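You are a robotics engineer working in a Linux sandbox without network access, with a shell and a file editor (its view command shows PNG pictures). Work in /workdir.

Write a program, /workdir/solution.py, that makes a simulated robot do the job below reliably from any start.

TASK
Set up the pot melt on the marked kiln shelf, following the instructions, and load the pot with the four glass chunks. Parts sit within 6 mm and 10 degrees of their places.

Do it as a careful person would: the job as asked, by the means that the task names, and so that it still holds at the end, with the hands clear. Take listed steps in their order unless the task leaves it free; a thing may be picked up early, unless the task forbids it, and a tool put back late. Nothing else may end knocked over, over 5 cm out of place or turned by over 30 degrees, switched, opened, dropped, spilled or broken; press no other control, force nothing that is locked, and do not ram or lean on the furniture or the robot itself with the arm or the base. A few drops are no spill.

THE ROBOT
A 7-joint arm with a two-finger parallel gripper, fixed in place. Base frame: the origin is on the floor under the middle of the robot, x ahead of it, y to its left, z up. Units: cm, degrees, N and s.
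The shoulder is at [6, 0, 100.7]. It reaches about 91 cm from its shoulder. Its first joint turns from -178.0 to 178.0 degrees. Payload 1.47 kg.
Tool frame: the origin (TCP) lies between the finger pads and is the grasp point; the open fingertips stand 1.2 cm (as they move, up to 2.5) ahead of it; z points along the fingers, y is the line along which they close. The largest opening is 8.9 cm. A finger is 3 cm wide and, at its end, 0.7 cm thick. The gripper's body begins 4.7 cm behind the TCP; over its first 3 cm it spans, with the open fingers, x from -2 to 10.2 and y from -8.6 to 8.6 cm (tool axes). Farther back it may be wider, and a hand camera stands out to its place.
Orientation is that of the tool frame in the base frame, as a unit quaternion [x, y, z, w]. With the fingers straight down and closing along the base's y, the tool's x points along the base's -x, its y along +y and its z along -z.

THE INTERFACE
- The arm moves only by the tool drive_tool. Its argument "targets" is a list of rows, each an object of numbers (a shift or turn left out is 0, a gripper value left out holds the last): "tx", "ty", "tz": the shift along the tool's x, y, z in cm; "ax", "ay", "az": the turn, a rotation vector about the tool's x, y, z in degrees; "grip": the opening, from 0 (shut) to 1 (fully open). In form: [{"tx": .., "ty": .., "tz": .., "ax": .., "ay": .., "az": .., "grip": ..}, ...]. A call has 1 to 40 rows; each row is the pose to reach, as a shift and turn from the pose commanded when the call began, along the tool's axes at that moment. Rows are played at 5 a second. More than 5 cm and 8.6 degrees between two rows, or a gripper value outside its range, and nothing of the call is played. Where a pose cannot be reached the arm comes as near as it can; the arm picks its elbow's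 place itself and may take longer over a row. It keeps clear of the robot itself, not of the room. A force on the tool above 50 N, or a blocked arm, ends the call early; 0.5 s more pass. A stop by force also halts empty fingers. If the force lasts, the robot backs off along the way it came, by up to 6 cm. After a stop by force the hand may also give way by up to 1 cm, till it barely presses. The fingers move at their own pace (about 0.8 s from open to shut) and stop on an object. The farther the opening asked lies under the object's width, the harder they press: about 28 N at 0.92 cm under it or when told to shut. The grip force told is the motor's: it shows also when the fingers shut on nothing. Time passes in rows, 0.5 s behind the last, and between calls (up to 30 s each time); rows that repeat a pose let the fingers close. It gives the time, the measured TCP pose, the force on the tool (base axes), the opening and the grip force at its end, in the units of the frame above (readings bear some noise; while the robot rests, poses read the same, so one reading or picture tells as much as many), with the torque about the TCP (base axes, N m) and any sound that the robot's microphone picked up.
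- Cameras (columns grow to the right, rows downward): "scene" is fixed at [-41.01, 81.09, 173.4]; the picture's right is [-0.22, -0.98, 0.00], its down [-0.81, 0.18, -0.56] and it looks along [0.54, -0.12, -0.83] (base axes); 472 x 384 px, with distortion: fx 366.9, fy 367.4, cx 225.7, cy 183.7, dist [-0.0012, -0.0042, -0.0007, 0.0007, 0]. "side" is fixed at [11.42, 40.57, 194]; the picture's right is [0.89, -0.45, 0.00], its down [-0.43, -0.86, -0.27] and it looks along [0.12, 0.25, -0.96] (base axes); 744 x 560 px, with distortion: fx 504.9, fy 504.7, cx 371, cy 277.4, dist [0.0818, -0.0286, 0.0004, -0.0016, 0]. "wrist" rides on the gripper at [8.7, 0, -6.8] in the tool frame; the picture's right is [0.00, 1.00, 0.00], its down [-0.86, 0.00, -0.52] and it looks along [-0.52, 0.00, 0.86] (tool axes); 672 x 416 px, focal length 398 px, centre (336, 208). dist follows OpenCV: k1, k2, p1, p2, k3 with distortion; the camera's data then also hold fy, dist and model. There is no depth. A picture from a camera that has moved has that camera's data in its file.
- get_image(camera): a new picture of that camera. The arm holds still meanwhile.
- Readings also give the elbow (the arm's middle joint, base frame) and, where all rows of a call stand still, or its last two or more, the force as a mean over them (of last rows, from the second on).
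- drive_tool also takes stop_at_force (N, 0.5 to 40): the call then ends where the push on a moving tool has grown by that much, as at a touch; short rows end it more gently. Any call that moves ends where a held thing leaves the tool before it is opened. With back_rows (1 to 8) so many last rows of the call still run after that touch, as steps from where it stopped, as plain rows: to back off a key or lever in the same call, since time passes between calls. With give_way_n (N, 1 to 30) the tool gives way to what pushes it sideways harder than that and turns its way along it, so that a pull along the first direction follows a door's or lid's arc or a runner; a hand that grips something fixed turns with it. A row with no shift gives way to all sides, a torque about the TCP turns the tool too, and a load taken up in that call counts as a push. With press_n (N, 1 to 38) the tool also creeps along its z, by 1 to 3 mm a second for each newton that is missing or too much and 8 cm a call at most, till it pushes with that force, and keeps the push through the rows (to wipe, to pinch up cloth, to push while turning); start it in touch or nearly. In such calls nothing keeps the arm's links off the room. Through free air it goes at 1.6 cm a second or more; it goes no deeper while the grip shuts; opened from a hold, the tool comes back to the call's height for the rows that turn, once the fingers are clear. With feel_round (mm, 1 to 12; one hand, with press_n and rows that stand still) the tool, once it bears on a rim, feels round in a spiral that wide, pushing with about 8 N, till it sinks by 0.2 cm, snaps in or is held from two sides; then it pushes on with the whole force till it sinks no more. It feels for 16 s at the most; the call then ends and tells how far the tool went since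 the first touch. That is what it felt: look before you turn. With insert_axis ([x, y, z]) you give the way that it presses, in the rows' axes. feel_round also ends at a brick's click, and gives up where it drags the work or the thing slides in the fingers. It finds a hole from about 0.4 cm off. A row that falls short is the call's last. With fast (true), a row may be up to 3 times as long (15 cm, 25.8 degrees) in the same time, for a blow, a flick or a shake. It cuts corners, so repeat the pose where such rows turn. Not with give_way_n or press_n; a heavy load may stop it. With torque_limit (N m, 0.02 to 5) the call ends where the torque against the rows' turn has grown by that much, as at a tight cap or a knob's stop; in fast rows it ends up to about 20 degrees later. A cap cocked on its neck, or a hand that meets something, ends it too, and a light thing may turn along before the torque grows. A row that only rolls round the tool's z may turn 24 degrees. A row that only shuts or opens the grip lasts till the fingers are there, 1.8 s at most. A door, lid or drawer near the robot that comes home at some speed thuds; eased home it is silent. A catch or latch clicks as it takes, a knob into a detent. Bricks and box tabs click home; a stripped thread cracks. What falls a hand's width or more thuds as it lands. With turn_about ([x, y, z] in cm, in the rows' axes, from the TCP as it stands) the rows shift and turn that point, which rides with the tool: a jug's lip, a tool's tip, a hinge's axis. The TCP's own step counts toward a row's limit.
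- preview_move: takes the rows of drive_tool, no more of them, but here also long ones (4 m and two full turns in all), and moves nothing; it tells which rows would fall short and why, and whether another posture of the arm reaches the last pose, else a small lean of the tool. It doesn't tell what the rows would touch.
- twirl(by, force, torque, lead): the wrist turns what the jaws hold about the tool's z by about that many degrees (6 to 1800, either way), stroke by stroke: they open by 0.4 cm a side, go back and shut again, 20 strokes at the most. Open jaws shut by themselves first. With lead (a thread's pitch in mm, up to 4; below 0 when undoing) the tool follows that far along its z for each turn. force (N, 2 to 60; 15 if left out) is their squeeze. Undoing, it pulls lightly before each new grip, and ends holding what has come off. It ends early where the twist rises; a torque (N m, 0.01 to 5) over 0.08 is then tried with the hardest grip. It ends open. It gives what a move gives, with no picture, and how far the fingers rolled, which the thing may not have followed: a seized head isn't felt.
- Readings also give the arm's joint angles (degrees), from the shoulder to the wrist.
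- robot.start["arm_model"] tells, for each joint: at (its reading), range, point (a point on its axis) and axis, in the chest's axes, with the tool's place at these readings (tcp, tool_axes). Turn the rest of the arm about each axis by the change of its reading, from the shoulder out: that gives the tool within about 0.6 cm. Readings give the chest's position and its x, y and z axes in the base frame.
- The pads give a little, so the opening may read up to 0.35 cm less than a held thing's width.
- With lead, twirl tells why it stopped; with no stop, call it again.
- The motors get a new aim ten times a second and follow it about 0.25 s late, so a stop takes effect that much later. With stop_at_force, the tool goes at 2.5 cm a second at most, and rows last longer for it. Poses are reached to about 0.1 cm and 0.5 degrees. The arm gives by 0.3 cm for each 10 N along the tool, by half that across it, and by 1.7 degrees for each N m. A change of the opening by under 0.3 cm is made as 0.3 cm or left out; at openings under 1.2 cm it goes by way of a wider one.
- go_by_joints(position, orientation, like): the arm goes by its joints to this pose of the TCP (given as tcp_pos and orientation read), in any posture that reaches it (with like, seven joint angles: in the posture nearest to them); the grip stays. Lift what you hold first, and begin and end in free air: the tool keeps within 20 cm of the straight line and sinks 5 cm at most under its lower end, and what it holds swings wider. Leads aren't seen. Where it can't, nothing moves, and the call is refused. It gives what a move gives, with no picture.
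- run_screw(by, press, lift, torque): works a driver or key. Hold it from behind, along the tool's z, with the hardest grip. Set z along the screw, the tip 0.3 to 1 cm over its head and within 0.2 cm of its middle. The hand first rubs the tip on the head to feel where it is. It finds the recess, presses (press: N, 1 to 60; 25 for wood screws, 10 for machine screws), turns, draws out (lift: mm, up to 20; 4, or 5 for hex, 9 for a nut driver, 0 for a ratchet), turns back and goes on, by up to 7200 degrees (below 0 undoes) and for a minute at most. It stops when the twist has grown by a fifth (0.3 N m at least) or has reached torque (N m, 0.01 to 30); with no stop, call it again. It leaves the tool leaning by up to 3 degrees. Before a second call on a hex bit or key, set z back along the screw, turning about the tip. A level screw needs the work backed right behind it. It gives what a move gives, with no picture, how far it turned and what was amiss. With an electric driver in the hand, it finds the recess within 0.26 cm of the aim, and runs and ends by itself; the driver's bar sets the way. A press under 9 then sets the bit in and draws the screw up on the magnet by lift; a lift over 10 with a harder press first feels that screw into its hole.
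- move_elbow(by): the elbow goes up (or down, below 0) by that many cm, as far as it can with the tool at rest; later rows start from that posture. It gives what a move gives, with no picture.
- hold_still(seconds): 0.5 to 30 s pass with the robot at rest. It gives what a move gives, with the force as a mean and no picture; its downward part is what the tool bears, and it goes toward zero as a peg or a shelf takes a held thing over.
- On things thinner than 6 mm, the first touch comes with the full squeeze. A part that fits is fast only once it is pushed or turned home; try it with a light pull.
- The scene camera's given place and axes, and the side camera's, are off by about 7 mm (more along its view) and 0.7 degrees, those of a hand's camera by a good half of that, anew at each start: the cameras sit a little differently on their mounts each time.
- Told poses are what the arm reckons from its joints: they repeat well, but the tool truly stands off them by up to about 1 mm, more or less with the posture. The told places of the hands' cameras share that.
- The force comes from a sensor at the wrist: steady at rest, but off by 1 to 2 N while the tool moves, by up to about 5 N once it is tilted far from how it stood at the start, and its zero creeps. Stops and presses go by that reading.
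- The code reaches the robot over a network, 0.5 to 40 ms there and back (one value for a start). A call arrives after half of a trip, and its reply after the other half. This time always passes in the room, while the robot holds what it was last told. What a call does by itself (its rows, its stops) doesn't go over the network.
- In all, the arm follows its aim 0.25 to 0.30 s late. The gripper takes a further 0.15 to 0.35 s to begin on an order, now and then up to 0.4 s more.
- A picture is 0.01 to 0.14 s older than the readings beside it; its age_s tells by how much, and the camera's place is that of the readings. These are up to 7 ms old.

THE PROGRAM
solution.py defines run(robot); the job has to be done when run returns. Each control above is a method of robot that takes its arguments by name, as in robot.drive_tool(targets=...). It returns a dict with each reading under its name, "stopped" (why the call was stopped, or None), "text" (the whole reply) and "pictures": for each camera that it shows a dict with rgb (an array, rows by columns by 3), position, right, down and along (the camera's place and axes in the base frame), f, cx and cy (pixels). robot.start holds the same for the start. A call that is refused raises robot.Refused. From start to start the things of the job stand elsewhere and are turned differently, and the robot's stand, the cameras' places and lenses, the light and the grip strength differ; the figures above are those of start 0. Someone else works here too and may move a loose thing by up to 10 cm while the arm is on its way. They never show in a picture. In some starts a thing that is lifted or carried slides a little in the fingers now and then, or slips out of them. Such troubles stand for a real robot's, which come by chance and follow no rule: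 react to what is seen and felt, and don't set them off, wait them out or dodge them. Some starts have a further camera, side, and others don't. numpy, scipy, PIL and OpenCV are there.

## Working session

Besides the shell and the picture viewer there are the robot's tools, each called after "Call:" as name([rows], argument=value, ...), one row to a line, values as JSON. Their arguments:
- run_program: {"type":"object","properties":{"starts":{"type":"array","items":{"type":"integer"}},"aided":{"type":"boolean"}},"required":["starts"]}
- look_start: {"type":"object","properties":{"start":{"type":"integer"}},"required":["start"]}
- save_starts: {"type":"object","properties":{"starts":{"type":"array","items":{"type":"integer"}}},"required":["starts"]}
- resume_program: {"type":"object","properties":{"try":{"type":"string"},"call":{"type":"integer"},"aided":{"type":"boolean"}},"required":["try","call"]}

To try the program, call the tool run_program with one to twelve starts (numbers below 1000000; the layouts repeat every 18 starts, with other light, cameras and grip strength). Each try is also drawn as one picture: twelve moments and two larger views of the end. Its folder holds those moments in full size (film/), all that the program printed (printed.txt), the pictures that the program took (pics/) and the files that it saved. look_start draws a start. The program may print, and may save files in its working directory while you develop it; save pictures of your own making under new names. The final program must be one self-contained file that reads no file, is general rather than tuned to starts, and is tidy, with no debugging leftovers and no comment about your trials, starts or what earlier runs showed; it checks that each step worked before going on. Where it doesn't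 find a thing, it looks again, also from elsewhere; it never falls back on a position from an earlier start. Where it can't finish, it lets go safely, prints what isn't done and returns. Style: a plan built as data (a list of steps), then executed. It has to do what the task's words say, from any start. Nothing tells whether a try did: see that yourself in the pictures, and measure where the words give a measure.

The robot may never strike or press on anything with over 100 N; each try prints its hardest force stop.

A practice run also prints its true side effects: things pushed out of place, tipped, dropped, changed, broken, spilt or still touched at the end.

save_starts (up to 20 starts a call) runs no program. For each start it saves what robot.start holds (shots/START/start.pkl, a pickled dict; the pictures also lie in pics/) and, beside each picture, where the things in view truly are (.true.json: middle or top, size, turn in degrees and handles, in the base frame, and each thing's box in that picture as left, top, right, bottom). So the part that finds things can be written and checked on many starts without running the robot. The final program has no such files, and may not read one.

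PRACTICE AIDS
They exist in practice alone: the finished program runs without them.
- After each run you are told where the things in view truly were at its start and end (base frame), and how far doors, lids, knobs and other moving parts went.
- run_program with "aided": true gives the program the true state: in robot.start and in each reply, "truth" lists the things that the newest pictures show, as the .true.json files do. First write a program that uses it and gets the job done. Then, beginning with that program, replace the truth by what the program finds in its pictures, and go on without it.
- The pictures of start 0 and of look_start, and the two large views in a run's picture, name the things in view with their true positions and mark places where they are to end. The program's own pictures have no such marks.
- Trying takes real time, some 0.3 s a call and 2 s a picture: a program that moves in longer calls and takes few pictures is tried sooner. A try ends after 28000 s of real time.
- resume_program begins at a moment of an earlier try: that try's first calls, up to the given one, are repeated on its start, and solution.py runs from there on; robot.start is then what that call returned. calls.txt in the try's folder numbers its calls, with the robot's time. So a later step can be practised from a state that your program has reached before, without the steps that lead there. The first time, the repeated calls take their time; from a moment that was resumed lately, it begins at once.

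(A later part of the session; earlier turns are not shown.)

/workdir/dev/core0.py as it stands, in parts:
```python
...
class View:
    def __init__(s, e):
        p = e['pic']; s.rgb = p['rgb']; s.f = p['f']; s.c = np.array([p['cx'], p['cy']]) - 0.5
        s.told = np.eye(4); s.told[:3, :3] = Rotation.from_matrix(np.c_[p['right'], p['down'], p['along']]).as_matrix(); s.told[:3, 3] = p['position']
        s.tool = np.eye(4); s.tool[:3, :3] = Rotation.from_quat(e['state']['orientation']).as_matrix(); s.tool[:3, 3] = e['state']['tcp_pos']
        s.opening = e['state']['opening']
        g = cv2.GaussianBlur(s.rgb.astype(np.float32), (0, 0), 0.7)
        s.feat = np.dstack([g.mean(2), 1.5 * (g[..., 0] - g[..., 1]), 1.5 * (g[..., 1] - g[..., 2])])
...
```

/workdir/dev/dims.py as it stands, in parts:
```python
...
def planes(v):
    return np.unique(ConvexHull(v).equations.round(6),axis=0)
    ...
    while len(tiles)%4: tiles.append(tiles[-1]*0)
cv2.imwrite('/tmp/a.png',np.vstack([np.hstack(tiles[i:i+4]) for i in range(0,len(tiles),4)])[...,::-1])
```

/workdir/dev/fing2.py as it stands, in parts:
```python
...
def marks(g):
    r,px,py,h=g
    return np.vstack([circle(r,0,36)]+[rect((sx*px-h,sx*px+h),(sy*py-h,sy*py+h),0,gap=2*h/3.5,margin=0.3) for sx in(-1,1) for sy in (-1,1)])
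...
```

```bash
cd /workdir; cat > src/a_shapes.py <<'E'
"""Sets up a pot melt on the marked kiln shelf and loads the pot with four glass chunks.

Everything is found with the hand camera, by fitting the known shapes of the parts to the edges
in its pictures. Lengths are in cm, angles in degrees, and poses are 4 x 4 matrices.
"""
from dataclasses import dataclass
from functools import lru_cache
from itertools import product

import cv2
import numpy as np
from numpy.linalg import inv, norm
from scipy.spatial import ConvexHull
from scipy.spatial.transform import Rotation


# ---------------------------------------------------------------------------------------------
# Geometry
# ---------------------------------------------------------------------------------------------

UP = np.array([0.0, 0.0, 1.0])


def pose(at=(0, 0, 0), turn=(0, 0, 0)):
    """The pose with this origin and rotation vector."""
    result = np.eye(4)
    result[:3, :3] = cv2.Rodrigues(np.radians(np.array(turn, float)))[0]
    result[:3, 3] = at
    return result


def spin(angle):
    return pose(turn=(0, 0, angle))


def shifted(frame, by):
    return pose(by) @ frame


def apply(frame, points):
    return np.asarray(points, float) @ frame[:3, :3].T + frame[:3, 3]


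def turn_of(frame):
    return Rotation.from_matrix(frame[:3, :3]).as_rotvec(degrees=True)


def bearing(vector):
    return np.degrees(np.arctan2(vector[1], vector[0]))


def heading(angle):
    return np.array([np.cos(np.radians(angle)), np.sin(np.radians(angle)), 0.0])


def angle_between(a, b):
    return np.degrees(np.arccos(np.clip(np.dot(a, b) / (norm(a) * norm(b)), -1, 1)))


def wrap(angle, period=360.0):
    return (angle + period / 2) % period - period / 2


def box(x, y, z):
    return np.array(list(product(x, y, z)), float)


def segment(a, b, count):
    """Samples of a straight edge, each a point and a direction."""
    a, b = np.array(a, float), np.array(b, float)
    points = np.linspace(a, b, count + 2)[1:-1]
    return np.c_[points, np.tile((b - a) / norm(b - a), (count, 1))]


def rectangle(x, y, z, counts):
    corners = [(x[0], y[0], z), (x[1], y[0], z), (x[1], y[1], z), (x[0], y[1], z)]
    return np.vstack([segment(corners[i - 1], corners[i], counts[(i + 1) % 2]) for i in range(4)])


def circle(radius, z, count):
    a = np.arange(count) * 2 * np.pi / count
    return np.c_[radius * np.cos(a), radius * np.sin(a), np.full(count, z),
                 -np.sin(a), np.cos(a), np.zeros(count)]


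def staves(section, count=24):
    """A round wall with this section of (radius, z) points, as convex pieces."""
    step = 360 / count
    return [np.array([r * heading(step * (i + side)) + z * UP
                      for r, z in section for side in (-0.6, 0.6)]) for i in range(count)]


class Shape:
    """A body made of convex solids, with samples of its edges and of its inside."""

    def __init__(self, solids, edges=np.zeros((0, 6)), inside=np.zeros((0, 3)), drawn=False):
        self.corners = np.vstack(solids)
        self.edges, self.inside, self.drawn = edges, inside, drawn
        self.cloud = np.vstack([self.corners, edges[:, :3], inside])
        self.middle = (self.corners.min(0) + self.corners.max(0)) / 2
        self.radius = norm(self.corners - self.middle, axis=1).max()
        faces = [np.unique(ConvexHull(s).equations.round(4), axis=0) for s in solids]
        most = max(map(len, faces))
        self.planes = np.array([np.pad(f, ((0, most - len(f)), (0, 0)), "edge") for f in faces])

    def _heights(self, points):
        return np.tensordot(points, self.planes[..., :3], (-1, -1)) + self.planes[..., 3]

    def distance(self, points):
        """How far the points lie outside, at least; negative for those within."""
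        return self._heights(points).max(-1).min(-1)

    def hides(self, eye, points, swell):
        """Which points the body, swollen by that much, hides from the eye."""
        a, b = self._heights(eye) - swell, self._heights(points) - swell
        crossing = a / np.where(np.abs(a - b) < 1e-9, 1e-9, a - b)
        enters = np.where(a - b > -1e-9, crossing, 0).max(-1)
        leaves = np.where(a - b > -1e-9, 1, crossing).min(-1)
        return (np.maximum(enters, 0) < np.minimum(leaves, 1)).any(-1)


# ---------------------------------------------------------------------------------------------
# The parts. Each frame has its origin in the middle of the foot; notch and bar run along x.
# ---------------------------------------------------------------------------------------------

SHELF_TOP, NOTCH_FLOOR, BAR_SIDE, POT_FLOOR = 1.4, 4.2, 1.2, 1.2
POST_X, POST_Y = 7.2, 2.9
SIDES = (-1, 1)

SLAB = [box((-9.5, 9.5), (-9.5, 9.5), (0, SHELF_TOP))]
SHELF = Shape(SLAB, rectangle((-9.47, 9.47), (-9.47, 9.47), SHELF_TOP - 0.05, (36, 36)),
              box(np.linspace(-9, 9, 13), np.linspace(-9, 9, 13), (SHELF_TOP,)))
CIRCLE = Shape(SLAB, circle(5.36, SHELF_TOP, 36), drawn=True)
MARKS = Shape(SLAB, np.vstack([circle(5.36, SHELF_TOP, 48)] + [
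    rectangle(i * POST_X + np.array([-1.413, 1.413]), j * POST_Y + np.array([-1.413, 1.413]),
              SHELF_TOP, (5, 5)) for i, j in product(SIDES, SIDES)]), drawn=True)

RING = Shape(staves([(5.0, 0), (5.2, 0), (5.0, 2.2), (5.2, 2.2)]),
             np.vstack([circle(r, z, 48) for r in (4.99, 5.19) for z in (0, 2.19)]),
             np.vstack([circle(5.1, z, 24)[:, :3] for z in (0.7, 1.4)]))

POST = Shape([box((-1.28, 1.28), (-1.28, 1.28), (0, 4.17))]
             + [box((-1.28, 1.28), (0.71 * s, 1.28 * s), (3, 4.88)) for s in SIDES],
             np.vstack([rectangle((-1.28, 1.28), (0.71 * s, 1.28 * s), 4.88, (8, 2)) for s in SIDES]
                       + [rectangle((-1.28, 1.28), (-0.71, 0.71), 4.17, (6, 4)),
                          rectangle((-1.28, 1.28), (-1.28, 1.28), 0, (6, 6))]
                       + [segment((1.28 * i, 1.28 * j, 0), (1.28 * i, 1.28 * j, 4.88), 9)
                          for i, j in product(SIDES, SIDES)]),
             box((-0.9, 0, 0.9), (-0.9, 0.9), (0.5, 1.8, 3.1, 4.4)))

BAR = Shape([box((-9, 9), (-0.59, 0.59), (0.01, 1.19))],
            np.vstack([rectangle((-8.98, 8.98), (-0.585, 0.585), z, (30, 5)) for z in (0.02, 1.17)]),
            box(np.linspace(-8.6, 8.6, 16), (-0.2, 0.2), (1.0,)))

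POT = Shape(staves([(3.51, 0), (4.08, 0), (4.55, 5.6), (5.0, 5.6)])
            + [np.vstack([circle(4.0, z, 8)[:, :3] for z in (0, POT_FLOOR)])],
            np.vstack([circle(5.0, 5.6, 64), circle(4.55, 5.6, 32), circle(4.08, 0, 48),
                       circle(3.73, POT_FLOOR, 32), circle(0.67, POT_FLOOR, 12)]),
            np.vstack([circle(3.51 + 0.186 * z, z, 24)[:, :3] for z in (2.2, 3.2, 4.4)]))

CHUNK = Shape([np.vstack([box((-1.05, 1.05), (-1.05, 1.05), (0, 1.1)),
                          box((-0.6, 0.6), (-0.6, 0.6), (1.95,))])],
              np.vstack([rectangle((-h, h), (-h, h), z, (n, n))
                         for h, z, n in ((1.05, 0, 5), (1.05, 1.1, 7), (0.6, 1.95, 2))]
                        + [segment((1.05 * i, 1.05 * j, 0), (1.05 * i, 1.05 * j, 1.1), 2)
                           for i, j in product(SIDES, SIDES)]),
              box((-0.7, 0, 0.7), (-0.7, 0, 0.7), (0.5, 1.2)))


@dataclass(frozen=True)
class Kind:
    """A sort of part. Its colour is told by logarithms of ratios, against those of the bench."""
    name: str
    shape: Shape
    count: int
    period: float     # it looks alike again after this turn; 0 where it is round
    width: float      # between the jaws
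    redness: tuple    # range of log(red / green)
    sallowness: tuple  # range of log(green / blue) - log(red / green), which shadows don't change


KINDS = {kind.name: kind for kind in (
    Kind("pot", POT, 1, 0, 0.5, (0.42, 1.4), (-0.9, 0.0)),
    Kind("ring", RING, 1, 0, 0.3, (-0.15, 0.3), (-0.2, 0.1)),
    Kind("post", POST, 4, 180, 2.6, (-0.02, 0.32), (0.09, 0.35)),
    Kind("bar", BAR, 2, 180, 1.2, (-0.05, 0.2), (0.035, 0.135)),
    Kind("yellow chunk", CHUNK, 1, 90, 2.2, (-0.1, 0.6), (0.5, 3.0)),
    Kind("green chunk", CHUNK, 1, 90, 2.2, (-1.3, -0.12), (0.5, 3.0)),
    Kind("blue chunk", CHUNK, 1, 90, 2.2, (-1.3, -0.12), (-1.2, 0.1)),
    Kind("white chunk", CHUNK, 1, 90, 2.2, (-0.08, 0.2), (0.02, 0.125)),
)}


@dataclass(eq=False)
class Part:
    kind: Kind
    pose: np.ndarray
    score: float = 0.0

    @property
    def middle(self):
        return apply(self.pose, self.kind.shape.middle)

    @property
    def body(self):
        return self.kind.shape, self.pose


# ---------------------------------------------------------------------------------------------
# The hand, in the tool frame
# ---------------------------------------------------------------------------------------------

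FULL_OPENING = 8.9
CAMERA = pose((8.65, 0, -6.735), (0, -31.15, 0)) @ spin(90)


def fingertip(opening):
    """How far the fingertips stand ahead of the TCP."""
    return np.sqrt(5.8 ** 2 - (opening / 2 - 0.8) ** 2) - 3.27


@lru_cache(maxsize=64)
def _hand(opening):
    tip, inner = fingertip(opening), opening / 2
    seen_tip = np.sqrt(5.517 ** 2 - (inner - 0.908) ** 2) - 3.241
    solids = [box((-2.7, 2.7), (-5.2, 5.2), (-14, -4.7)), box((-4, 4), (-4.5, 4.5), (-30, -11)),
              box((-6, -2), (-1.9, 1.9), (-13, -8)), box((2, 9), (-0.7, 0.7), (-13, -8)),
              apply(CAMERA, box((-1.4, 1.4), (-1.4, 1.4), (-2.8, -0.3)))]
    edges = []
    for s in SIDES:
        pad, back, step = s * inner, s * (inner + 0.69), s * (inner + 1.4)
        solids += [box((-1.6, 1.6), (pad, back), (tip - 3.8, tip)),
                   box((-1.0, 1.0), (pad, step), (tip - 3.8, tip - 1.05)),
                   np.vstack([box((-1.6, 1.6), (pad, step), (tip - 3.4,)),
                              box((-1.6, 1.6), (pad, s * (inner + 2.6)), (tip - 5.3,)),
                              box((-0.8, 0.8), (pad, s * (5.4 + 0.77 * inner)), (-7, -3.3 - 0.4 * inner))])]
        edges += [segment((1.594, s * (inner + 0.25), seen_tip), (1.594, back, seen_tip), 5),
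                  segment((1.594, back, seen_tip), (1.594, back, seen_tip - 1), 6),
                  segment((0.778, step, seen_tip - 0.9), (0.778, step, seen_tip - 2.3), 8),
                  segment((1.3, pad + 0.015 * s, seen_tip + 0.13), (-1.3, pad + 0.015 * s, seen_tip + 0.13), 8),
                  segment((-1.466, pad + 0.015 * s, seen_tip - 0.3), (-1.466, pad + 0.015 * s, seen_tip - 2), 6)]
    return Shape(solids, np.vstack(edges)), Shape(solids[5:])


def hand(opening):
    """The whole hand; its edges are the outline of the fingers as the hand camera sees it."""
    return _hand(round(float(opening), 2))[0]


def fingers(opening):
    return _hand(round(float(opening), 2))[1]
E
cat > src/b_vision.py <<'E'


# ---------------------------------------------------------------------------------------------
# Pictures
# ---------------------------------------------------------------------------------------------

def sample(image, pixels):
    flat = np.asarray(pixels, np.float32).reshape(len(pixels), -1, 2)
    values = cv2.remap(image, flat, None, cv2.INTER_LINEAR, borderMode=cv2.BORDER_CONSTANT)
    return values.reshape(np.shape(pixels)[:-1] + image.shape[2:])


def blur(image, sigma):
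    return cv2.GaussianBlur(image, (0, 0), sigma)


def within(values, bounds, soft):
    return np.clip(np.minimum(values - bounds[0], bounds[1] - values) / soft + 0.5, 0, 1)


class Optics:
    """What is learnt about the hand camera: how it sits, and what colour it gives the bench."""

    def __init__(self):
        self.mount = np.eye(4)
        self.bench_colour = np.zeros(2, np.float32)


class View:
    """One picture of the hand camera."""

    def __init__(self, picture, opening, optics):
        self.optics, self.opening = optics, opening
        self.focal, self.centre = picture["f"], np.array([picture["cx"], picture["cy"]]) - 0.5
        axes = np.c_[picture["right"], picture["down"], picture["along"]]
        self.told = pose(picture["position"], Rotation.from_matrix(axes).as_rotvec(degrees=True))
        self.tool = self.told @ inv(CAMERA)
        rgb = np.asarray(picture["rgb"], np.float32)[..., :3]
        self.size = np.array(rgb.shape[1::-1])
        red, green, blue = cv2.split(blur(rgb, 0.7))
        self.signal = np.dstack([(red + green + blue) / 3, 1.5 * (red - green), 1.5 * (green - blue)])
        self.colour = -np.diff(np.log(blur(rgb, 1.4) + 10), axis=2)
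        self._fields, self._tints = {}, {}

    @property
    def camera(self):
        return self.told @ self.optics.mount

    def pixels(self, seen):
        """Where points that are given in the camera's frame lie in the picture."""
        return seen[..., :2] / np.maximum(seen[..., 2:], 0.5) * self.focal + self.centre

    def project(self, points):
        return self.pixels(apply(inv(self.camera), points))

    def on_level(self, pixels, z):
        """The points at height z that these pixels show."""
        camera = self.camera
        rays = np.c_[(pixels - self.centre) / self.focal, np.ones(len(pixels))] @ camera[:3, :3].T
        return camera[:3, 3] + rays * ((z - camera[2, 3]) / np.minimum(rays[:, 2:], -1e-3))

    def scale(self, point):
        """Pixels to a cm at that point."""
        return self.focal / norm(point - self.camera[:3, 3])

    def framed(self, pixels):
        return ((pixels > 4) & (pixels < self.size - 5)).all(-1)

    def shows(self, points, bodies=()):
        """Which points lie in the picture, hidden neither by the fingers nor by those bodies."""
        shown = self.framed(self.project(points))
        for shape, frame in [(fingers(self.opening), self.tool), *bodies]:
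            if shown.any():
                local = inv(frame)
                swell = 0.1 if frame is self.tool else -0.04
                shown[shown] = ~shape.hides(apply(local, self.camera[:3, 3]),
                                            apply(local, points[shown]), swell)
        return shown

    def edges_of(self, shape, frame, bodies=()):
        return shape.edges[self.shows(apply(frame, shape.edges[:, :3]), [(shape, frame), *bodies])]

    def outline(self, seen_as, edges):
        """Pixels and unit normals of the edges of a shape with that pose in the camera's frame."""
        points = apply(seen_as, edges[:, :3])
        pixels = self.pixels(points)
        along = self.pixels(points + 0.05 * edges[:, 3:] @ seen_as[:3, :3].T) - pixels
        return pixels, along[:, ::-1] * (-1, 1) / (norm(along, axis=1, keepdims=True) + 1e-9)

    def field(self, sigma):
        """The direction of the picture's edges as cosine and sine of the doubled angle."""
        if sigma not in self._fields:
            light = blur(self.signal[..., 0], 2)[..., None] + 20
            dx, dy = (cv2.Sobel(self.signal, cv2.CV_32F, *d, scale=1 / 8) / light for d in ((1, 0), (0, 1)))
            xx, yy, xy = (blur(p.sum(2), sigma) for p in (dx * dx, dy * dy, dx * dy))
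            self._fields[sigma] = np.dstack([xx - yy, 2 * xy]) / (xx + yy + 0.0005 / sigma)[..., None]
        return self._fields[sigma]

    def tint(self, kind):
        """How well each pixel's colour fits that kind of part, from 0 to 1."""
        if kind.name not in self._tints:
            red, yellow = cv2.split(self.colour - self.optics.bench_colour)
            fit = within(red, kind.redness, 0.05) * within(yellow - red, kind.sallowness, 0.025)
            if kind.shape is RING:
                light = blur(self.signal[..., 0], 1) + 10
                around = cv2.morphologyEx(light, cv2.MORPH_CLOSE, np.ones((61, 61), np.uint8))
                fit *= within(light / around, (-1, 0.75), 0.2)
            self._tints[kind.name] = fit.astype(np.float32)
        return self._tints[kind.name]

    def agreement(self, shape, frame, bodies=(), shifts=np.zeros((1, 3)), sigma=1.0):
        """How well the picture's edges follow the shape at each shift, and how many were asked."""
        edges = self.edges_of(shape, frame, bodies)
        if len(edges) < 8:
            return np.zeros(len(shifts)), 0
        nx, ny = self.outline(inv(self.camera) @ frame, edges)[1].T
        found = sample(self.field(sigma), self.project(apply(frame, edges[:, :3]) + shifts[:, None]))
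        return (found[..., 0] * (nx * nx - ny * ny) + found[..., 1] * 2 * nx * ny).mean(1), len(edges)

    def coloured(self, kind, frame, bodies=(), shifts=np.zeros((1, 3))):
        """The share of the part that shows its colour at each shift, and the share that is in view."""
        points = apply(frame, kind.shape.inside)
        shown = self.shows(points, bodies)
        if not shown.any():
            return np.zeros(len(shifts)), 0.0
        return sample(self.tint(kind), self.project(points[shown] + shifts[:, None])).mean(1), shown.mean()

    def match(self, seen_as, edges, reach, drawn):
        """The nearest clear edge (or drawn line) across each edge sample: pixel, normal, weight."""
        pixels, normals = self.outline(seen_as, edges)
        steps = np.arange(-reach - 2.5, reach + 2.6, 0.5)
        across = pixels[:, None] + steps[:, None] * normals[:, None]
        along = normals[:, None, ::-1] * (-1, 1)
        profile = sum(sample(self.signal, across + k * along) for k in (-1.5, 0, 1.5)) / 3
        light = profile[..., 0]
        if drawn:
            strength = (light[:, 8:] + light[:, :-8]) / 2 - light[:, 4:-4]
            strength -= 0.15 * np.abs(light[:, 8:] - light[:, :-8])
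        else:
            strength = norm(profile[:, 5:-3] - profile[:, 3:-5], axis=2)
        strength /= light.mean(1, keepdims=True) + 20
        before, here, after, steps = strength[:, :-2], strength[:, 1:-1], strength[:, 2:], steps[5:-5]
        peaks = np.where((here > before) & (here >= after), np.maximum(here, 0), 0)
        best = np.arange(len(edges)), np.argmax(np.sqrt(peaks) * np.exp(-(steps / reach) ** 2), axis=1)
        bend = np.minimum(before[best] - 2 * here[best] + after[best], -1e-9)
        offset = steps[best[1]] + 0.25 * np.clip((before[best] - after[best]) / bend, -1, 1)
        weight = np.clip((peaks[best] - 0.015) / 0.05, 0, 1)
        weight *= self.framed(across[:, 4]) & self.framed(across[:, -5])
        return pixels + offset[:, None] * normals, normals, weight


# ---------------------------------------------------------------------------------------------
# Fitting and finding
# ---------------------------------------------------------------------------------------------

def adjust(sights, poses, spread, reaches):
    """Finds the numbers x, about 0 by that spread, for which the edges lie best on the pictures.

    A sight is (view, edges, drawn), and poses(x) gives each one's pose in its camera's frame.
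    """
    x, firmness = np.zeros(len(spread)), np.diag(1 / np.square(spread))
    for reach in reaches:
        matches = [view.match(seen_as, edges, reach, drawn) if len(edges) else None
                   for (view, edges, drawn), seen_as in zip(sights, poses(x))]
        if not any(matches):
            break

        def misses(values):
            return np.concatenate([((view.pixels(apply(seen_as, edges[:, :3])) - m[0]) * m[1]).sum(1)
                                   for (view, edges, _), seen_as, m in zip(sights, poses(values), matches) if m])

        trust, miss = np.concatenate([m[2] for m in matches if m]), misses(x)
        slopes = np.array([(misses(x + 1e-3 * unit) - miss) / 1e-3 for unit in np.eye(len(x))]).T
        change = np.zeros(len(x))
        for _ in range(6):
            weighted = slopes.T * trust / (1 + ((miss + slopes @ change) / (0.3 * reach)) ** 2)
            change = -np.linalg.solve(weighted @ slopes + firmness, weighted @ miss + firmness @ x)
        x = x + change
    return x


STANDING = (1.0, 1.0, 0.002, 0.01, 0.01, 10.0)
LOOSE = (1.0, 1.0, 1.0, 10.0, 10.0, 10.0)


def fit(views, shape, frame, spread=STANDING, bodies=(), axes=np.eye(4), slack=0.35):
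    """The pose near this one at which the shape fits the views best.

    The spread tells how free it is to shift along and to turn about the given axes, and the
    slack how far off its edges may lie to begin with.
    """
    pivot = axes.copy()
    pivot[:3, 3] = apply(frame, shape.middle)
    local, cameras = inv(pivot) @ frame, [inv(view.camera) @ pivot for view in views]
    sights = [(view, view.edges_of(shape, frame, bodies), shape.drawn) for view in views]
    reach = max(3.0, slack * max(view.scale(pivot[:3, 3]) for view in views))
    last = 4.0 if shape is CHUNK else 2.0
    x = adjust(sights, lambda x: [camera @ pose(x[:3], x[3:]) @ local for camera in cameras],
               spread, np.round(np.geomspace(max(reach, last), last, 4) * 2) / 2)
    return pivot @ pose(x[:3], x[3:]) @ local


def judge(view, kind, frame, bodies=()):
    """How well the view bears out such a part there, from 0 to 1; None if it shows too little."""
    colour, shown = view.coloured(kind, frame, bodies)
    coarse = kind.shape is CHUNK and view.scale(frame[:3, 3]) > 14
    edges, asked = view.agreement(kind.shape, frame, bodies, sigma=2.5 if coarse else 1.0)
    if shown < 0.4 or not asked:
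        return None
    return float(max(edges[0], 0) * min(1.0, colour[0] / 0.7))


def rate(views, kind, frame, bodies=()):
    """The mean judgement of the views that show the place, and their number."""
    scores = [s for s in (judge(view, kind, frame, bodies) for view in views) if s is not None]
    return (float(np.mean(scores)) if scores else 0.0), len(scores)


def turns_of(kind):
    step = 3 if kind.shape is BAR else 10
    return [spin(a) for a in np.arange(0, kind.period or step, step)]


def sweep(view, kind, middles, turns, bodies=(), keep=6):
    """Tries a part in these turns with its middle at these points, and gives the best poses."""
    shape, tried = kind.shape, []
    cells = np.unique(np.floor(middles[:, :2] / 6), axis=0, return_inverse=True)[1].ravel()
    for cell in np.unique(cells):
        points = middles[cells == cell]
        centre = points.mean(0)
        near = [b for b in bodies if norm(apply(b[1], b[0].middle) - centre) < b[0].radius + shape.radius + 8]
        sigma = 2.0 if view.scale(centre) < 16 else 3.5
        for turn in turns:
            frame = shifted(turn, centre - apply(turn, shape.middle))
            colour, shown = view.coloured(kind, frame, near, points - centre)
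            likely = np.flatnonzero(colour > 0.4)
            if shown >= 0.3 and len(likely):
                edges = view.agreement(shape, frame, near, points[likely] - centre, sigma)[0]
                scores = edges * np.minimum(colour[likely] + 0.2, 1)
                best = np.argmax(scores)
                tried.append((scores[best], shifted(frame, points[likely[best]] - centre)))
    chosen = []
    for score, frame in sorted(tried, key=lambda t: -t[0]):
        if score < 0.15 or len(chosen) == keep:
            break
        if all(norm(apply(frame, shape.middle) - apply(f, shape.middle)) > 0.9
               or norm(turn_of(inv(f) @ frame)) > 25 for f in chosen):
            chosen.append(frame)
    return chosen


def likely_middles(view, kind, z, centre=None, radius=np.inf):
    """Points at height z where the middle of such a part may be, judging by colour."""
    if centre is None:
        centre = view.on_level(view.centre[None], z)[0]
    span, step = min(radius, 45), 0.4 if view.scale(centre) < 16 else 0.25
    offsets = np.arange(-span, span + 0.01, step)
    points = box(centre[0] + offsets, centre[1] + offsets, (z,))
    points = points[norm(points[:, :2] - centre[:2], axis=1) <= radius]
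    pixels = view.project(points)
    points, pixels = points[view.framed(pixels)], pixels[view.framed(pixels)]
    if kind.shape is RING or not len(points):
        return points
    tint = blur(view.tint(kind), 12 if kind.shape is POT else 1.5)
    return points[sample(tint, pixels) > 0.5]


def clashes(a, b, depth=0.35):
    """Whether two bodies would have to pass through each other."""
    if norm(apply(a[1], a[0].middle) - apply(b[1], b[0].middle)) > a[0].radius + b[0].radius:
        return False
    if a[0] is b[0] and norm(apply(a[1], a[0].middle) - apply(b[1], b[0].middle)) < 1.0:
        return True
    return any(p[0].distance(apply(inv(p[1]) @ q[1], q[0].cloud)).min() < -depth for p, q in ((a, b), (b, a)))


def find_shelf(views, heights):
    """The shelf's pose by its drawn circle, squares and outline, or None."""
    found = []
    for view in views:
        pixels = box(np.arange(20, view.size[0] - 20, 3), np.arange(20, view.size[1] - 20, 3), (0,))[:, :2]
        circles = []
        for z in heights:
            points = view.on_level(pixels, z + SHELF_TOP) - SHELF_TOP * UP
            centre = view.on_level(view.centre[None] * (1, 0.7), z)[0]
            scores = view.agreement(CIRCLE, pose(centre), shifts=points - centre, sigma=2.0)[0]
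            circles += [(scores[i], points[i]) for i in np.argsort(-scores)[:3]]
        for _, point in sorted(circles, key=lambda c: -c[0])[:8]:
            frame = fit([view], CIRCLE, pose(point), (1, 1, 3, 0.01, 0.01, 0.01))
            frame = max((frame @ spin(a) for a in range(0, 180, 3)),
                        key=lambda f: view.agreement(MARKS, f, sigma=2.0)[0][0])
            frame = fit([view], MARKS, frame, (1, 1, 3, 0.01, 0.01, 10))
            (marks, asked), (outline, _) = view.agreement(MARKS, frame), view.agreement(SHELF, frame, sigma=2.0)
            if asked > 0.7 * len(MARKS.edges):
                found.append((marks[0] + 0.5 * outline[0], frame))
    score, frame = max(found, key=lambda f: f[0], default=(0, None))
    return frame if score > 0.8 else None


def calibrate(views, shelf, optics):
    """Finds the camera's true mount from the shelf's marks and the fingers; gives the shelf's pose."""
    sights = [(view, view.edges_of(MARKS, shelf), True) for view in views]
    sights += [(view, hand(view.opening).edges, False) for view in views]
    for reaches in ((22, 16, 10, 6), (6, 4, 3, 2)):
        def state(x):
            return shelf @ pose(x[:3], (0, 0, x[3])), optics.mount @ pose(x[4:7], x[7:])

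        def poses(x):
            frame, mount = state(x)
            return [inv(view.told @ mount) @ frame for view in views] + [inv(CAMERA @ mount)] * len(views)

        shelf, optics.mount = state(adjust(sights, poses, [2, 2, 2, 3] + [0.5] * 3 + [0.5] * 3, reaches))
    return shelf


def learn_bench_colour(views, shelf, optics):
    around = apply(shelf, np.vstack([rectangle((-h, h), (-h, h), 0, (40, 40))[:, :3] for h in (11.5, 13)]))
    optics.bench_colour = np.median(np.vstack([
        sample(view.colour, view.project(around))[view.shows(around)] for view in views]), axis=0)
E
cat > dev/lib.py <<'E'
import sys, pickle, glob, time
src=''.join(open(f).read() for f in sorted(glob.glob('/workdir/src/*.py')))
exec(compile(src,'/tmp/all.py','exec')); open('/tmp/all.py','w').write(src)
np.set_printoptions(suppress=True,linewidth=200,precision=3)
def kind_of(name):
    for k in KINDS:
        if k.split()[0] in name.split() and ('chunk' in k)==('chunk' in name): return KINDS[k]
def overlay(view,bodies,k=1.0,gamma=0.8,crop=None):
    s=view.signal; g=s[...,0]+(s[...,2]-s[...,1])/4.5
    rgb=np.dstack([g+s[...,1]/1.5,g,g-s[...,2]/1.5]).clip(0,255)
    im=cv2.resize((255*(rgb/255)**gamma).astype(np.uint8),None,fx=k,fy=k,interpolation=cv2.INTER_CUBIC)
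    for i,(shape,frame) in enumerate(bodies):
        e=view.edges_of(shape,frame,bodies[:i]+bodies[i+1:]) 
        for u in view.project(apply(frame,e[:,:3])): cv2.circle(im,tuple(np.round(((u+.5)*k-.5)*8).astype(int)),7,(0,255,0),-1,cv2.LINE_AA,3)
    return im
def save(tiles,cols,f='/tmp/a.png'):
    tiles=list(tiles)
    while len(tiles)%cols: tiles.append(tiles[0]*0)
    cv2.imwrite(f,np.vstack([np.hstack(tiles[i:i+cols]) for i in range(0,len(tiles),cols)])[...,::-1])
E
cat > dev/t_find.py <<'E'
from lib import *
for i in [0,1,2,3,5]:
    d=pickle.load(open(f'/workdir/runs/005_start{i}/data.pkl','rb'))
    op=Optics(); V=[View(e['pic'],e['state']['opening'],op) for e in d['log']]
    t0=time.time(); sh=find_shelf(V[1:2],np.arange(60,78,2.5)); t1=time.time()
    print(i,'shelf',sh[:3,3],bearing(sh[:,0]).round(2),'%.1fs'%(t1-t0))
    sh=calibrate([V[3],V[4],V[5],V[7],V[8]],sh,op); learn_bench_colour(V[:8],sh,op)
    print('  ',sh[:3,3],bearing(sh[:,0]).round(2),op.mount[:3,3],turn_of(op.mount),op.bench_colour,'%.1fs'%(time.time()-t1))
    z=sh[2,3]
    for kind in KINDS.values():
        t0=time.time(); T=[t for t in d['T'] if kind_of(t['name']) is kind]; res=[]
        for v in V[:3]:
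            m=likely_middles(v,kind,z+kind.shape.middle[2])
            for f in (sweep(v,kind,m,turns_of(kind),keep=3*kind.count+2) if len(m) else []):
                f=fit([v],kind.shape,f); f=fit(V[:3],kind.shape,f); res.append((*rate(V[:3],kind,f),f))
        res.sort(key=lambda r:-r[0]); out=[]; ch=[]
        for s,n,f in res:
            if any(clashes((kind.shape,f),(kind.shape,g)) for g in ch): continue
            ch.append(f); t=min(T,key=lambda t:norm(f[:2,3]-t['centre'][:2]))
            out.append('%.2f/%d e%.2f a%.0f'%(s,n,norm(f[:2,3]-t['centre'][:2]),wrap(bearing(f[:,0])-t['yaw'],kind.period or 1e-3)))
        print('   %-13s %.1fs '%(kind.name,time.time()-t0),' | '.join(out[:kind.count+2]))
E
cd dev; python3 t_find.py
```

```text
Traceback (most recent call last):
  File "/workdir/dev/t_find.py", line 6, in <module>
    print(i,'shelf',sh[:3,3],bearing(sh[:,0]).round(2),'%.1fs'%(t1-t0))
                    ~~^^^^^^
TypeError: 'NoneType' object is not subscriptable
```

```bash
cd /workdir && ls . src dev && cat src/a_shapes.py
```

```text
.:
dev
pics
runs
shots
solution.py
src
start0

dev:
base.py
colors.py
core0.py
dims.py
fing.py
fing2.py
fit_marks.py
fit_marks2.py
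lib.py
mounts.pkl
mounts2.pkl
mounts3.pkl
sheet.py
t_find.py

src:
a_shapes.py
b_vision.py
"""Sets up a pot melt on the marked kiln shelf and loads the pot with four glass chunks.

Everything is found with the hand camera, by fitting the known shapes of the parts to the edges
in its pictures. Lengths are in cm, angles in degrees, and poses are 4 x 4 matrices.
"""
from dataclasses import dataclass
from functools import lru_cache
from itertools import product

import cv2
import numpy as np
from numpy.linalg import inv, norm
from scipy.spatial import ConvexHull
from scipy.spatial.transform import Rotation


# ---------------------------------------------------------------------------------------------
# Geometry
# ---------------------------------------------------------------------------------------------

UP = np.array([0.0, 0.0, 1.0])


def pose(at=(0, 0, 0), turn=(0, 0, 0)):
    """The pose with this origin and rotation vector."""
    result = np.eye(4)
    result[:3, :3] = cv2.Rodrigues(np.radians(np.array(turn, float)))[0]
    result[:3, 3] = at
    return result


def spin(angle):
    return pose(turn=(0, 0, angle))


def shifted(frame, by):
    return pose(by) @ frame


def apply(frame, points):
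    return np.asarray(points, float) @ frame[:3, :3].T + frame[:3, 3]


def turn_of(frame):
    return Rotation.from_matrix(frame[:3, :3]).as_rotvec(degrees=True)


def bearing(vector):
    return np.degrees(np.arctan2(vector[1], vector[0]))


def heading(angle):
    return np.array([np.cos(np.radians(angle)), np.sin(np.radians(angle)), 0.0])


def angle_between(a, b):
    return np.degrees(np.arccos(np.clip(np.dot(a, b) / (norm(a) * norm(b)), -1, 1)))


def wrap(angle, period=360.0):
    return (angle + period / 2) % period - period / 2


def box(x, y, z):
    return np.array(list(product(x, y, z)), float)


def segment(a, b, count):
    """Samples of a straight edge, each a point and a direction."""
    a, b = np.array(a, float), np.array(b, float)
    points = np.linspace(a, b, count + 2)[1:-1]
    return np.c_[points, np.tile((b - a) / norm(b - a), (count, 1))]


def rectangle(x, y, z, counts):
    corners = [(x[0], y[0], z), (x[1], y[0], z), (x[1], y[1], z), (x[0], y[1], z)]
    return np.vstack([segment(corners[i - 1], corners[i], counts[(i + 1) % 2]) for i in range(4)])


def circle(radius, z, count):
    a = np.arange(count) * 2 * np.pi / count
    return np.c_[radius * np.cos(a), radius * np.sin(a), np.full(count, z),
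                 -np.sin(a), np.cos(a), np.zeros(count)]


def staves(section, count=24):
    """A round wall with this section of (radius, z) points, as convex pieces."""
    step = 360 / count
    return [np.array([r * heading(step * (i + side)) + z * UP
                      for r, z in section for side in (-0.6, 0.6)]) for i in range(count)]


class Shape:
    """A body made of convex solids, with samples of its edges and of its inside."""

    def __init__(self, solids, edges=np.zeros((0, 6)), inside=np.zeros((0, 3)), drawn=False):
        self.corners = np.vstack(solids)
        self.edges, self.inside, self.drawn = edges, inside, drawn
        self.cloud = np.vstack([self.corners, edges[:, :3], inside])
        self.middle = (self.corners.min(0) + self.corners.max(0)) / 2
        self.radius = norm(self.corners - self.middle, axis=1).max()
        faces = [np.unique(ConvexHull(s).equations.round(4), axis=0) for s in solids]
        most = max(map(len, faces))
        self.planes = np.array([np.pad(f, ((0, most - len(f)), (0, 0)), "edge") for f in faces])

    def _heights(self, points):
        return np.tensordot(points, self.planes[..., :3], (-1, -1)) + self.planes[..., 3]

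    def distance(self, points):
        """How far the points lie outside, at least; negative for those within."""
        return self._heights(points).max(-1).min(-1)

    def hides(self, eye, points, swell):
        """Which points the body, swollen by that much, hides from the eye."""
        a, b = self._heights(eye) - swell, self._heights(points) - swell
        crossing = a / np.where(np.abs(a - b) < 1e-9, 1e-9, a - b)
        enters = np.where(a - b > -1e-9, crossing, 0).max(-1)
        leaves = np.where(a - b > -1e-9, 1, crossing).min(-1)
        return (np.maximum(enters, 0) < np.minimum(leaves, 1)).any(-1)


# ---------------------------------------------------------------------------------------------
# The parts. Each frame has its origin in the middle of the foot; notch and bar run along x.
# ---------------------------------------------------------------------------------------------

SHELF_TOP, NOTCH_FLOOR, BAR_SIDE, POT_FLOOR = 1.4, 4.2, 1.2, 1.2
POST_X, POST_Y = 7.2, 2.9
SIDES = (-1, 1)

SLAB = [box((-9.5, 9.5), (-9.5, 9.5), (0, SHELF_TOP))]
SHELF = Shape(SLAB, rectangle((-9.47, 9.47), (-9.47, 9.47), SHELF_TOP - 0.05, (36, 36)),
              box(np.linspace(-9, 9, 13), np.linspace(-9, 9, 13), (SHELF_TOP,)))
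CIRCLE = Shape(SLAB, circle(5.36, SHELF_TOP, 36), drawn=True)
MARKS = Shape(SLAB, np.vstack([circle(5.36, SHELF_TOP, 48)] + [
    rectangle(i * POST_X + np.array([-1.413, 1.413]), j * POST_Y + np.array([-1.413, 1.413]),
              SHELF_TOP, (5, 5)) for i, j in product(SIDES, SIDES)]), drawn=True)

RING = Shape(staves([(5.0, 0), (5.2, 0), (5.0, 2.2), (5.2, 2.2)]),
             np.vstack([circle(r, z, 48) for r in (4.99, 5.19) for z in (0, 2.19)]),
             np.vstack([circle(5.1, z, 24)[:, :3] for z in (0.7, 1.4)]))

POST = Shape([box((-1.28, 1.28), (-1.28, 1.28), (0, 4.17))]
             + [box((-1.28, 1.28), (0.71 * s, 1.28 * s), (3, 4.88)) for s in SIDES],
             np.vstack([rectangle((-1.28, 1.28), (0.71 * s, 1.28 * s), 4.88, (8, 2)) for s in SIDES]
                       + [rectangle((-1.28, 1.28), (-0.71, 0.71), 4.17, (6, 4)),
                          rectangle((-1.28, 1.28), (-1.28, 1.28), 0, (6, 6))]
                       + [segment((1.28 * i, 1.28 * j, 0), (1.28 * i, 1.28 * j, 4.88), 9)
                          for i, j in product(SIDES, SIDES)]),
             box((-0.9, 0, 0.9), (-0.9, 0.9), (0.5, 1.8, 3.1, 4.4)))

BAR = Shape([box((-9, 9), (-0.59, 0.59), (0.01, 1.19))],
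            np.vstack([rectangle((-8.98, 8.98), (-0.585, 0.585), z, (30, 5)) for z in (0.02, 1.17)]),
            box(np.linspace(-8.6, 8.6, 16), (-0.2, 0.2), (1.0,)))

POT = Shape(staves([(3.51, 0), (4.08, 0), (4.55, 5.6), (5.0, 5.6)])
            + [np.vstack([circle(4.0, z, 8)[:, :3] for z in (0, POT_FLOOR)])],
            np.vstack([circle(5.0, 5.6, 64), circle(4.55, 5.6, 32), circle(4.08, 0, 48),
                       circle(3.73, POT_FLOOR, 32), circle(0.67, POT_FLOOR, 12)]),
            np.vstack([circle(3.51 + 0.186 * z, z, 24)[:, :3] for z in (2.2, 3.2, 4.4)]))

CHUNK = Shape([np.vstack([box((-1.05, 1.05), (-1.05, 1.05), (0, 1.1)),
                          box((-0.6, 0.6), (-0.6, 0.6), (1.95,))])],
              np.vstack([rectangle((-h, h), (-h, h), z, (n, n))
                         for h, z, n in ((1.05, 0, 5), (1.05, 1.1, 7), (0.6, 1.95, 2))]
                        + [segment((1.05 * i, 1.05 * j, 0), (1.05 * i, 1.05 * j, 1.1), 2)
                           for i, j in product(SIDES, SIDES)]),
              box((-0.7, 0, 0.7), (-0.7, 0, 0.7), (0.5, 1.2)))


@dataclass(frozen=True)
class Kind:
    """A sort of part. Its colour is told by logarithms of ratios, against those of the bench."""
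    name: str
    shape: Shape
    count: int
    period: float     # it looks alike again after this turn; 0 where it is round
    width: float      # between the jaws
    redness: tuple    # range of log(red / green)
    sallowness: tuple  # range of log(green / blue) - log(red / green), which shadows don't change


KINDS = {kind.name: kind for kind in (
    Kind("pot", POT, 1, 0, 0.5, (0.42, 1.4), (-0.9, 0.0)),
    Kind("ring", RING, 1, 0, 0.3, (-0.15, 0.3), (-0.2, 0.1)),
    Kind("post", POST, 4, 180, 2.6, (-0.02, 0.32), (0.09, 0.35)),
    Kind("bar", BAR, 2, 180, 1.2, (-0.05, 0.2), (0.035, 0.135)),
    Kind("yellow chunk", CHUNK, 1, 90, 2.2, (-0.1, 0.6), (0.5, 3.0)),
    Kind("green chunk", CHUNK, 1, 90, 2.2, (-1.3, -0.12), (0.5, 3.0)),
    Kind("blue chunk", CHUNK, 1, 90, 2.2, (-1.3, -0.12), (-1.2, 0.1)),
    Kind("white chunk", CHUNK, 1, 90, 2.2, (-0.08, 0.2), (0.02, 0.125)),
)}


@dataclass(eq=False)
class Part:
    kind: Kind
    pose: np.ndarray
    score: float = 0.0

    @property
    def middle(self):
        return apply(self.pose, self.kind.shape.middle)

    @property
    def body(self):
        return self.kind.shape, self.pose


# ---------------------------------------------------------------------------------------------
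# The hand, in the tool frame
# ---------------------------------------------------------------------------------------------

FULL_OPENING = 8.9
CAMERA = pose((8.65, 0, -6.735), (0, -31.15, 0)) @ spin(90)


def fingertip(opening):
    """How far the fingertips stand ahead of the TCP."""
    return np.sqrt(5.8 ** 2 - (opening / 2 - 0.8) ** 2) - 3.27


@lru_cache(maxsize=64)
def _hand(opening):
    tip, inner = fingertip(opening), opening / 2
    seen_tip = np.sqrt(5.517 ** 2 - (inner - 0.908) ** 2) - 3.241
    solids = [box((-2.7, 2.7), (-5.2, 5.2), (-14, -4.7)), box((-4, 4), (-4.5, 4.5), (-30, -11)),
              box((-6, -2), (-1.9, 1.9), (-13, -8)), box((2, 9), (-0.7, 0.7), (-13, -8)),
              apply(CAMERA, box((-1.4, 1.4), (-1.4, 1.4), (-2.8, -0.3)))]
    edges = []
    for s in SIDES:
        pad, back, step = s * inner, s * (inner + 0.69), s * (inner + 1.4)
        solids += [box((-1.6, 1.6), (pad, back), (tip - 3.8, tip)),
                   box((-1.0, 1.0), (pad, step), (tip - 3.8, tip - 1.05)),
                   np.vstack([box((-1.6, 1.6), (pad, step), (tip - 3.4,)),
                              box((-1.6, 1.6), (pad, s * (inner + 2.6)), (tip - 5.3,)),
                              box((-0.8, 0.8), (pad, s * (5.4 + 0.77 * inner)), (-7, -3.3 - 0.4 * inner))])]
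        edges += [segment((1.594, s * (inner + 0.25), seen_tip), (1.594, back, seen_tip), 5),
                  segment((1.594, back, seen_tip), (1.594, back, seen_tip - 1), 6),
                  segment((0.778, step, seen_tip - 0.9), (0.778, step, seen_tip - 2.3), 8),
                  segment((1.3, pad + 0.015 * s, seen_tip + 0.13), (-1.3, pad + 0.015 * s, seen_tip + 0.13), 8),
                  segment((-1.466, pad + 0.015 * s, seen_tip - 0.3), (-1.466, pad + 0.015 * s, seen_tip - 2), 6)]
    return Shape(solids, np.vstack(edges)), Shape(solids[5:])


def hand(opening):
    """The whole hand; its edges are the outline of the fingers as the hand camera sees it."""
    return _hand(round(float(opening), 2))[0]


def fingers(opening):
    return _hand(round(float(opening), 2))[1]
```

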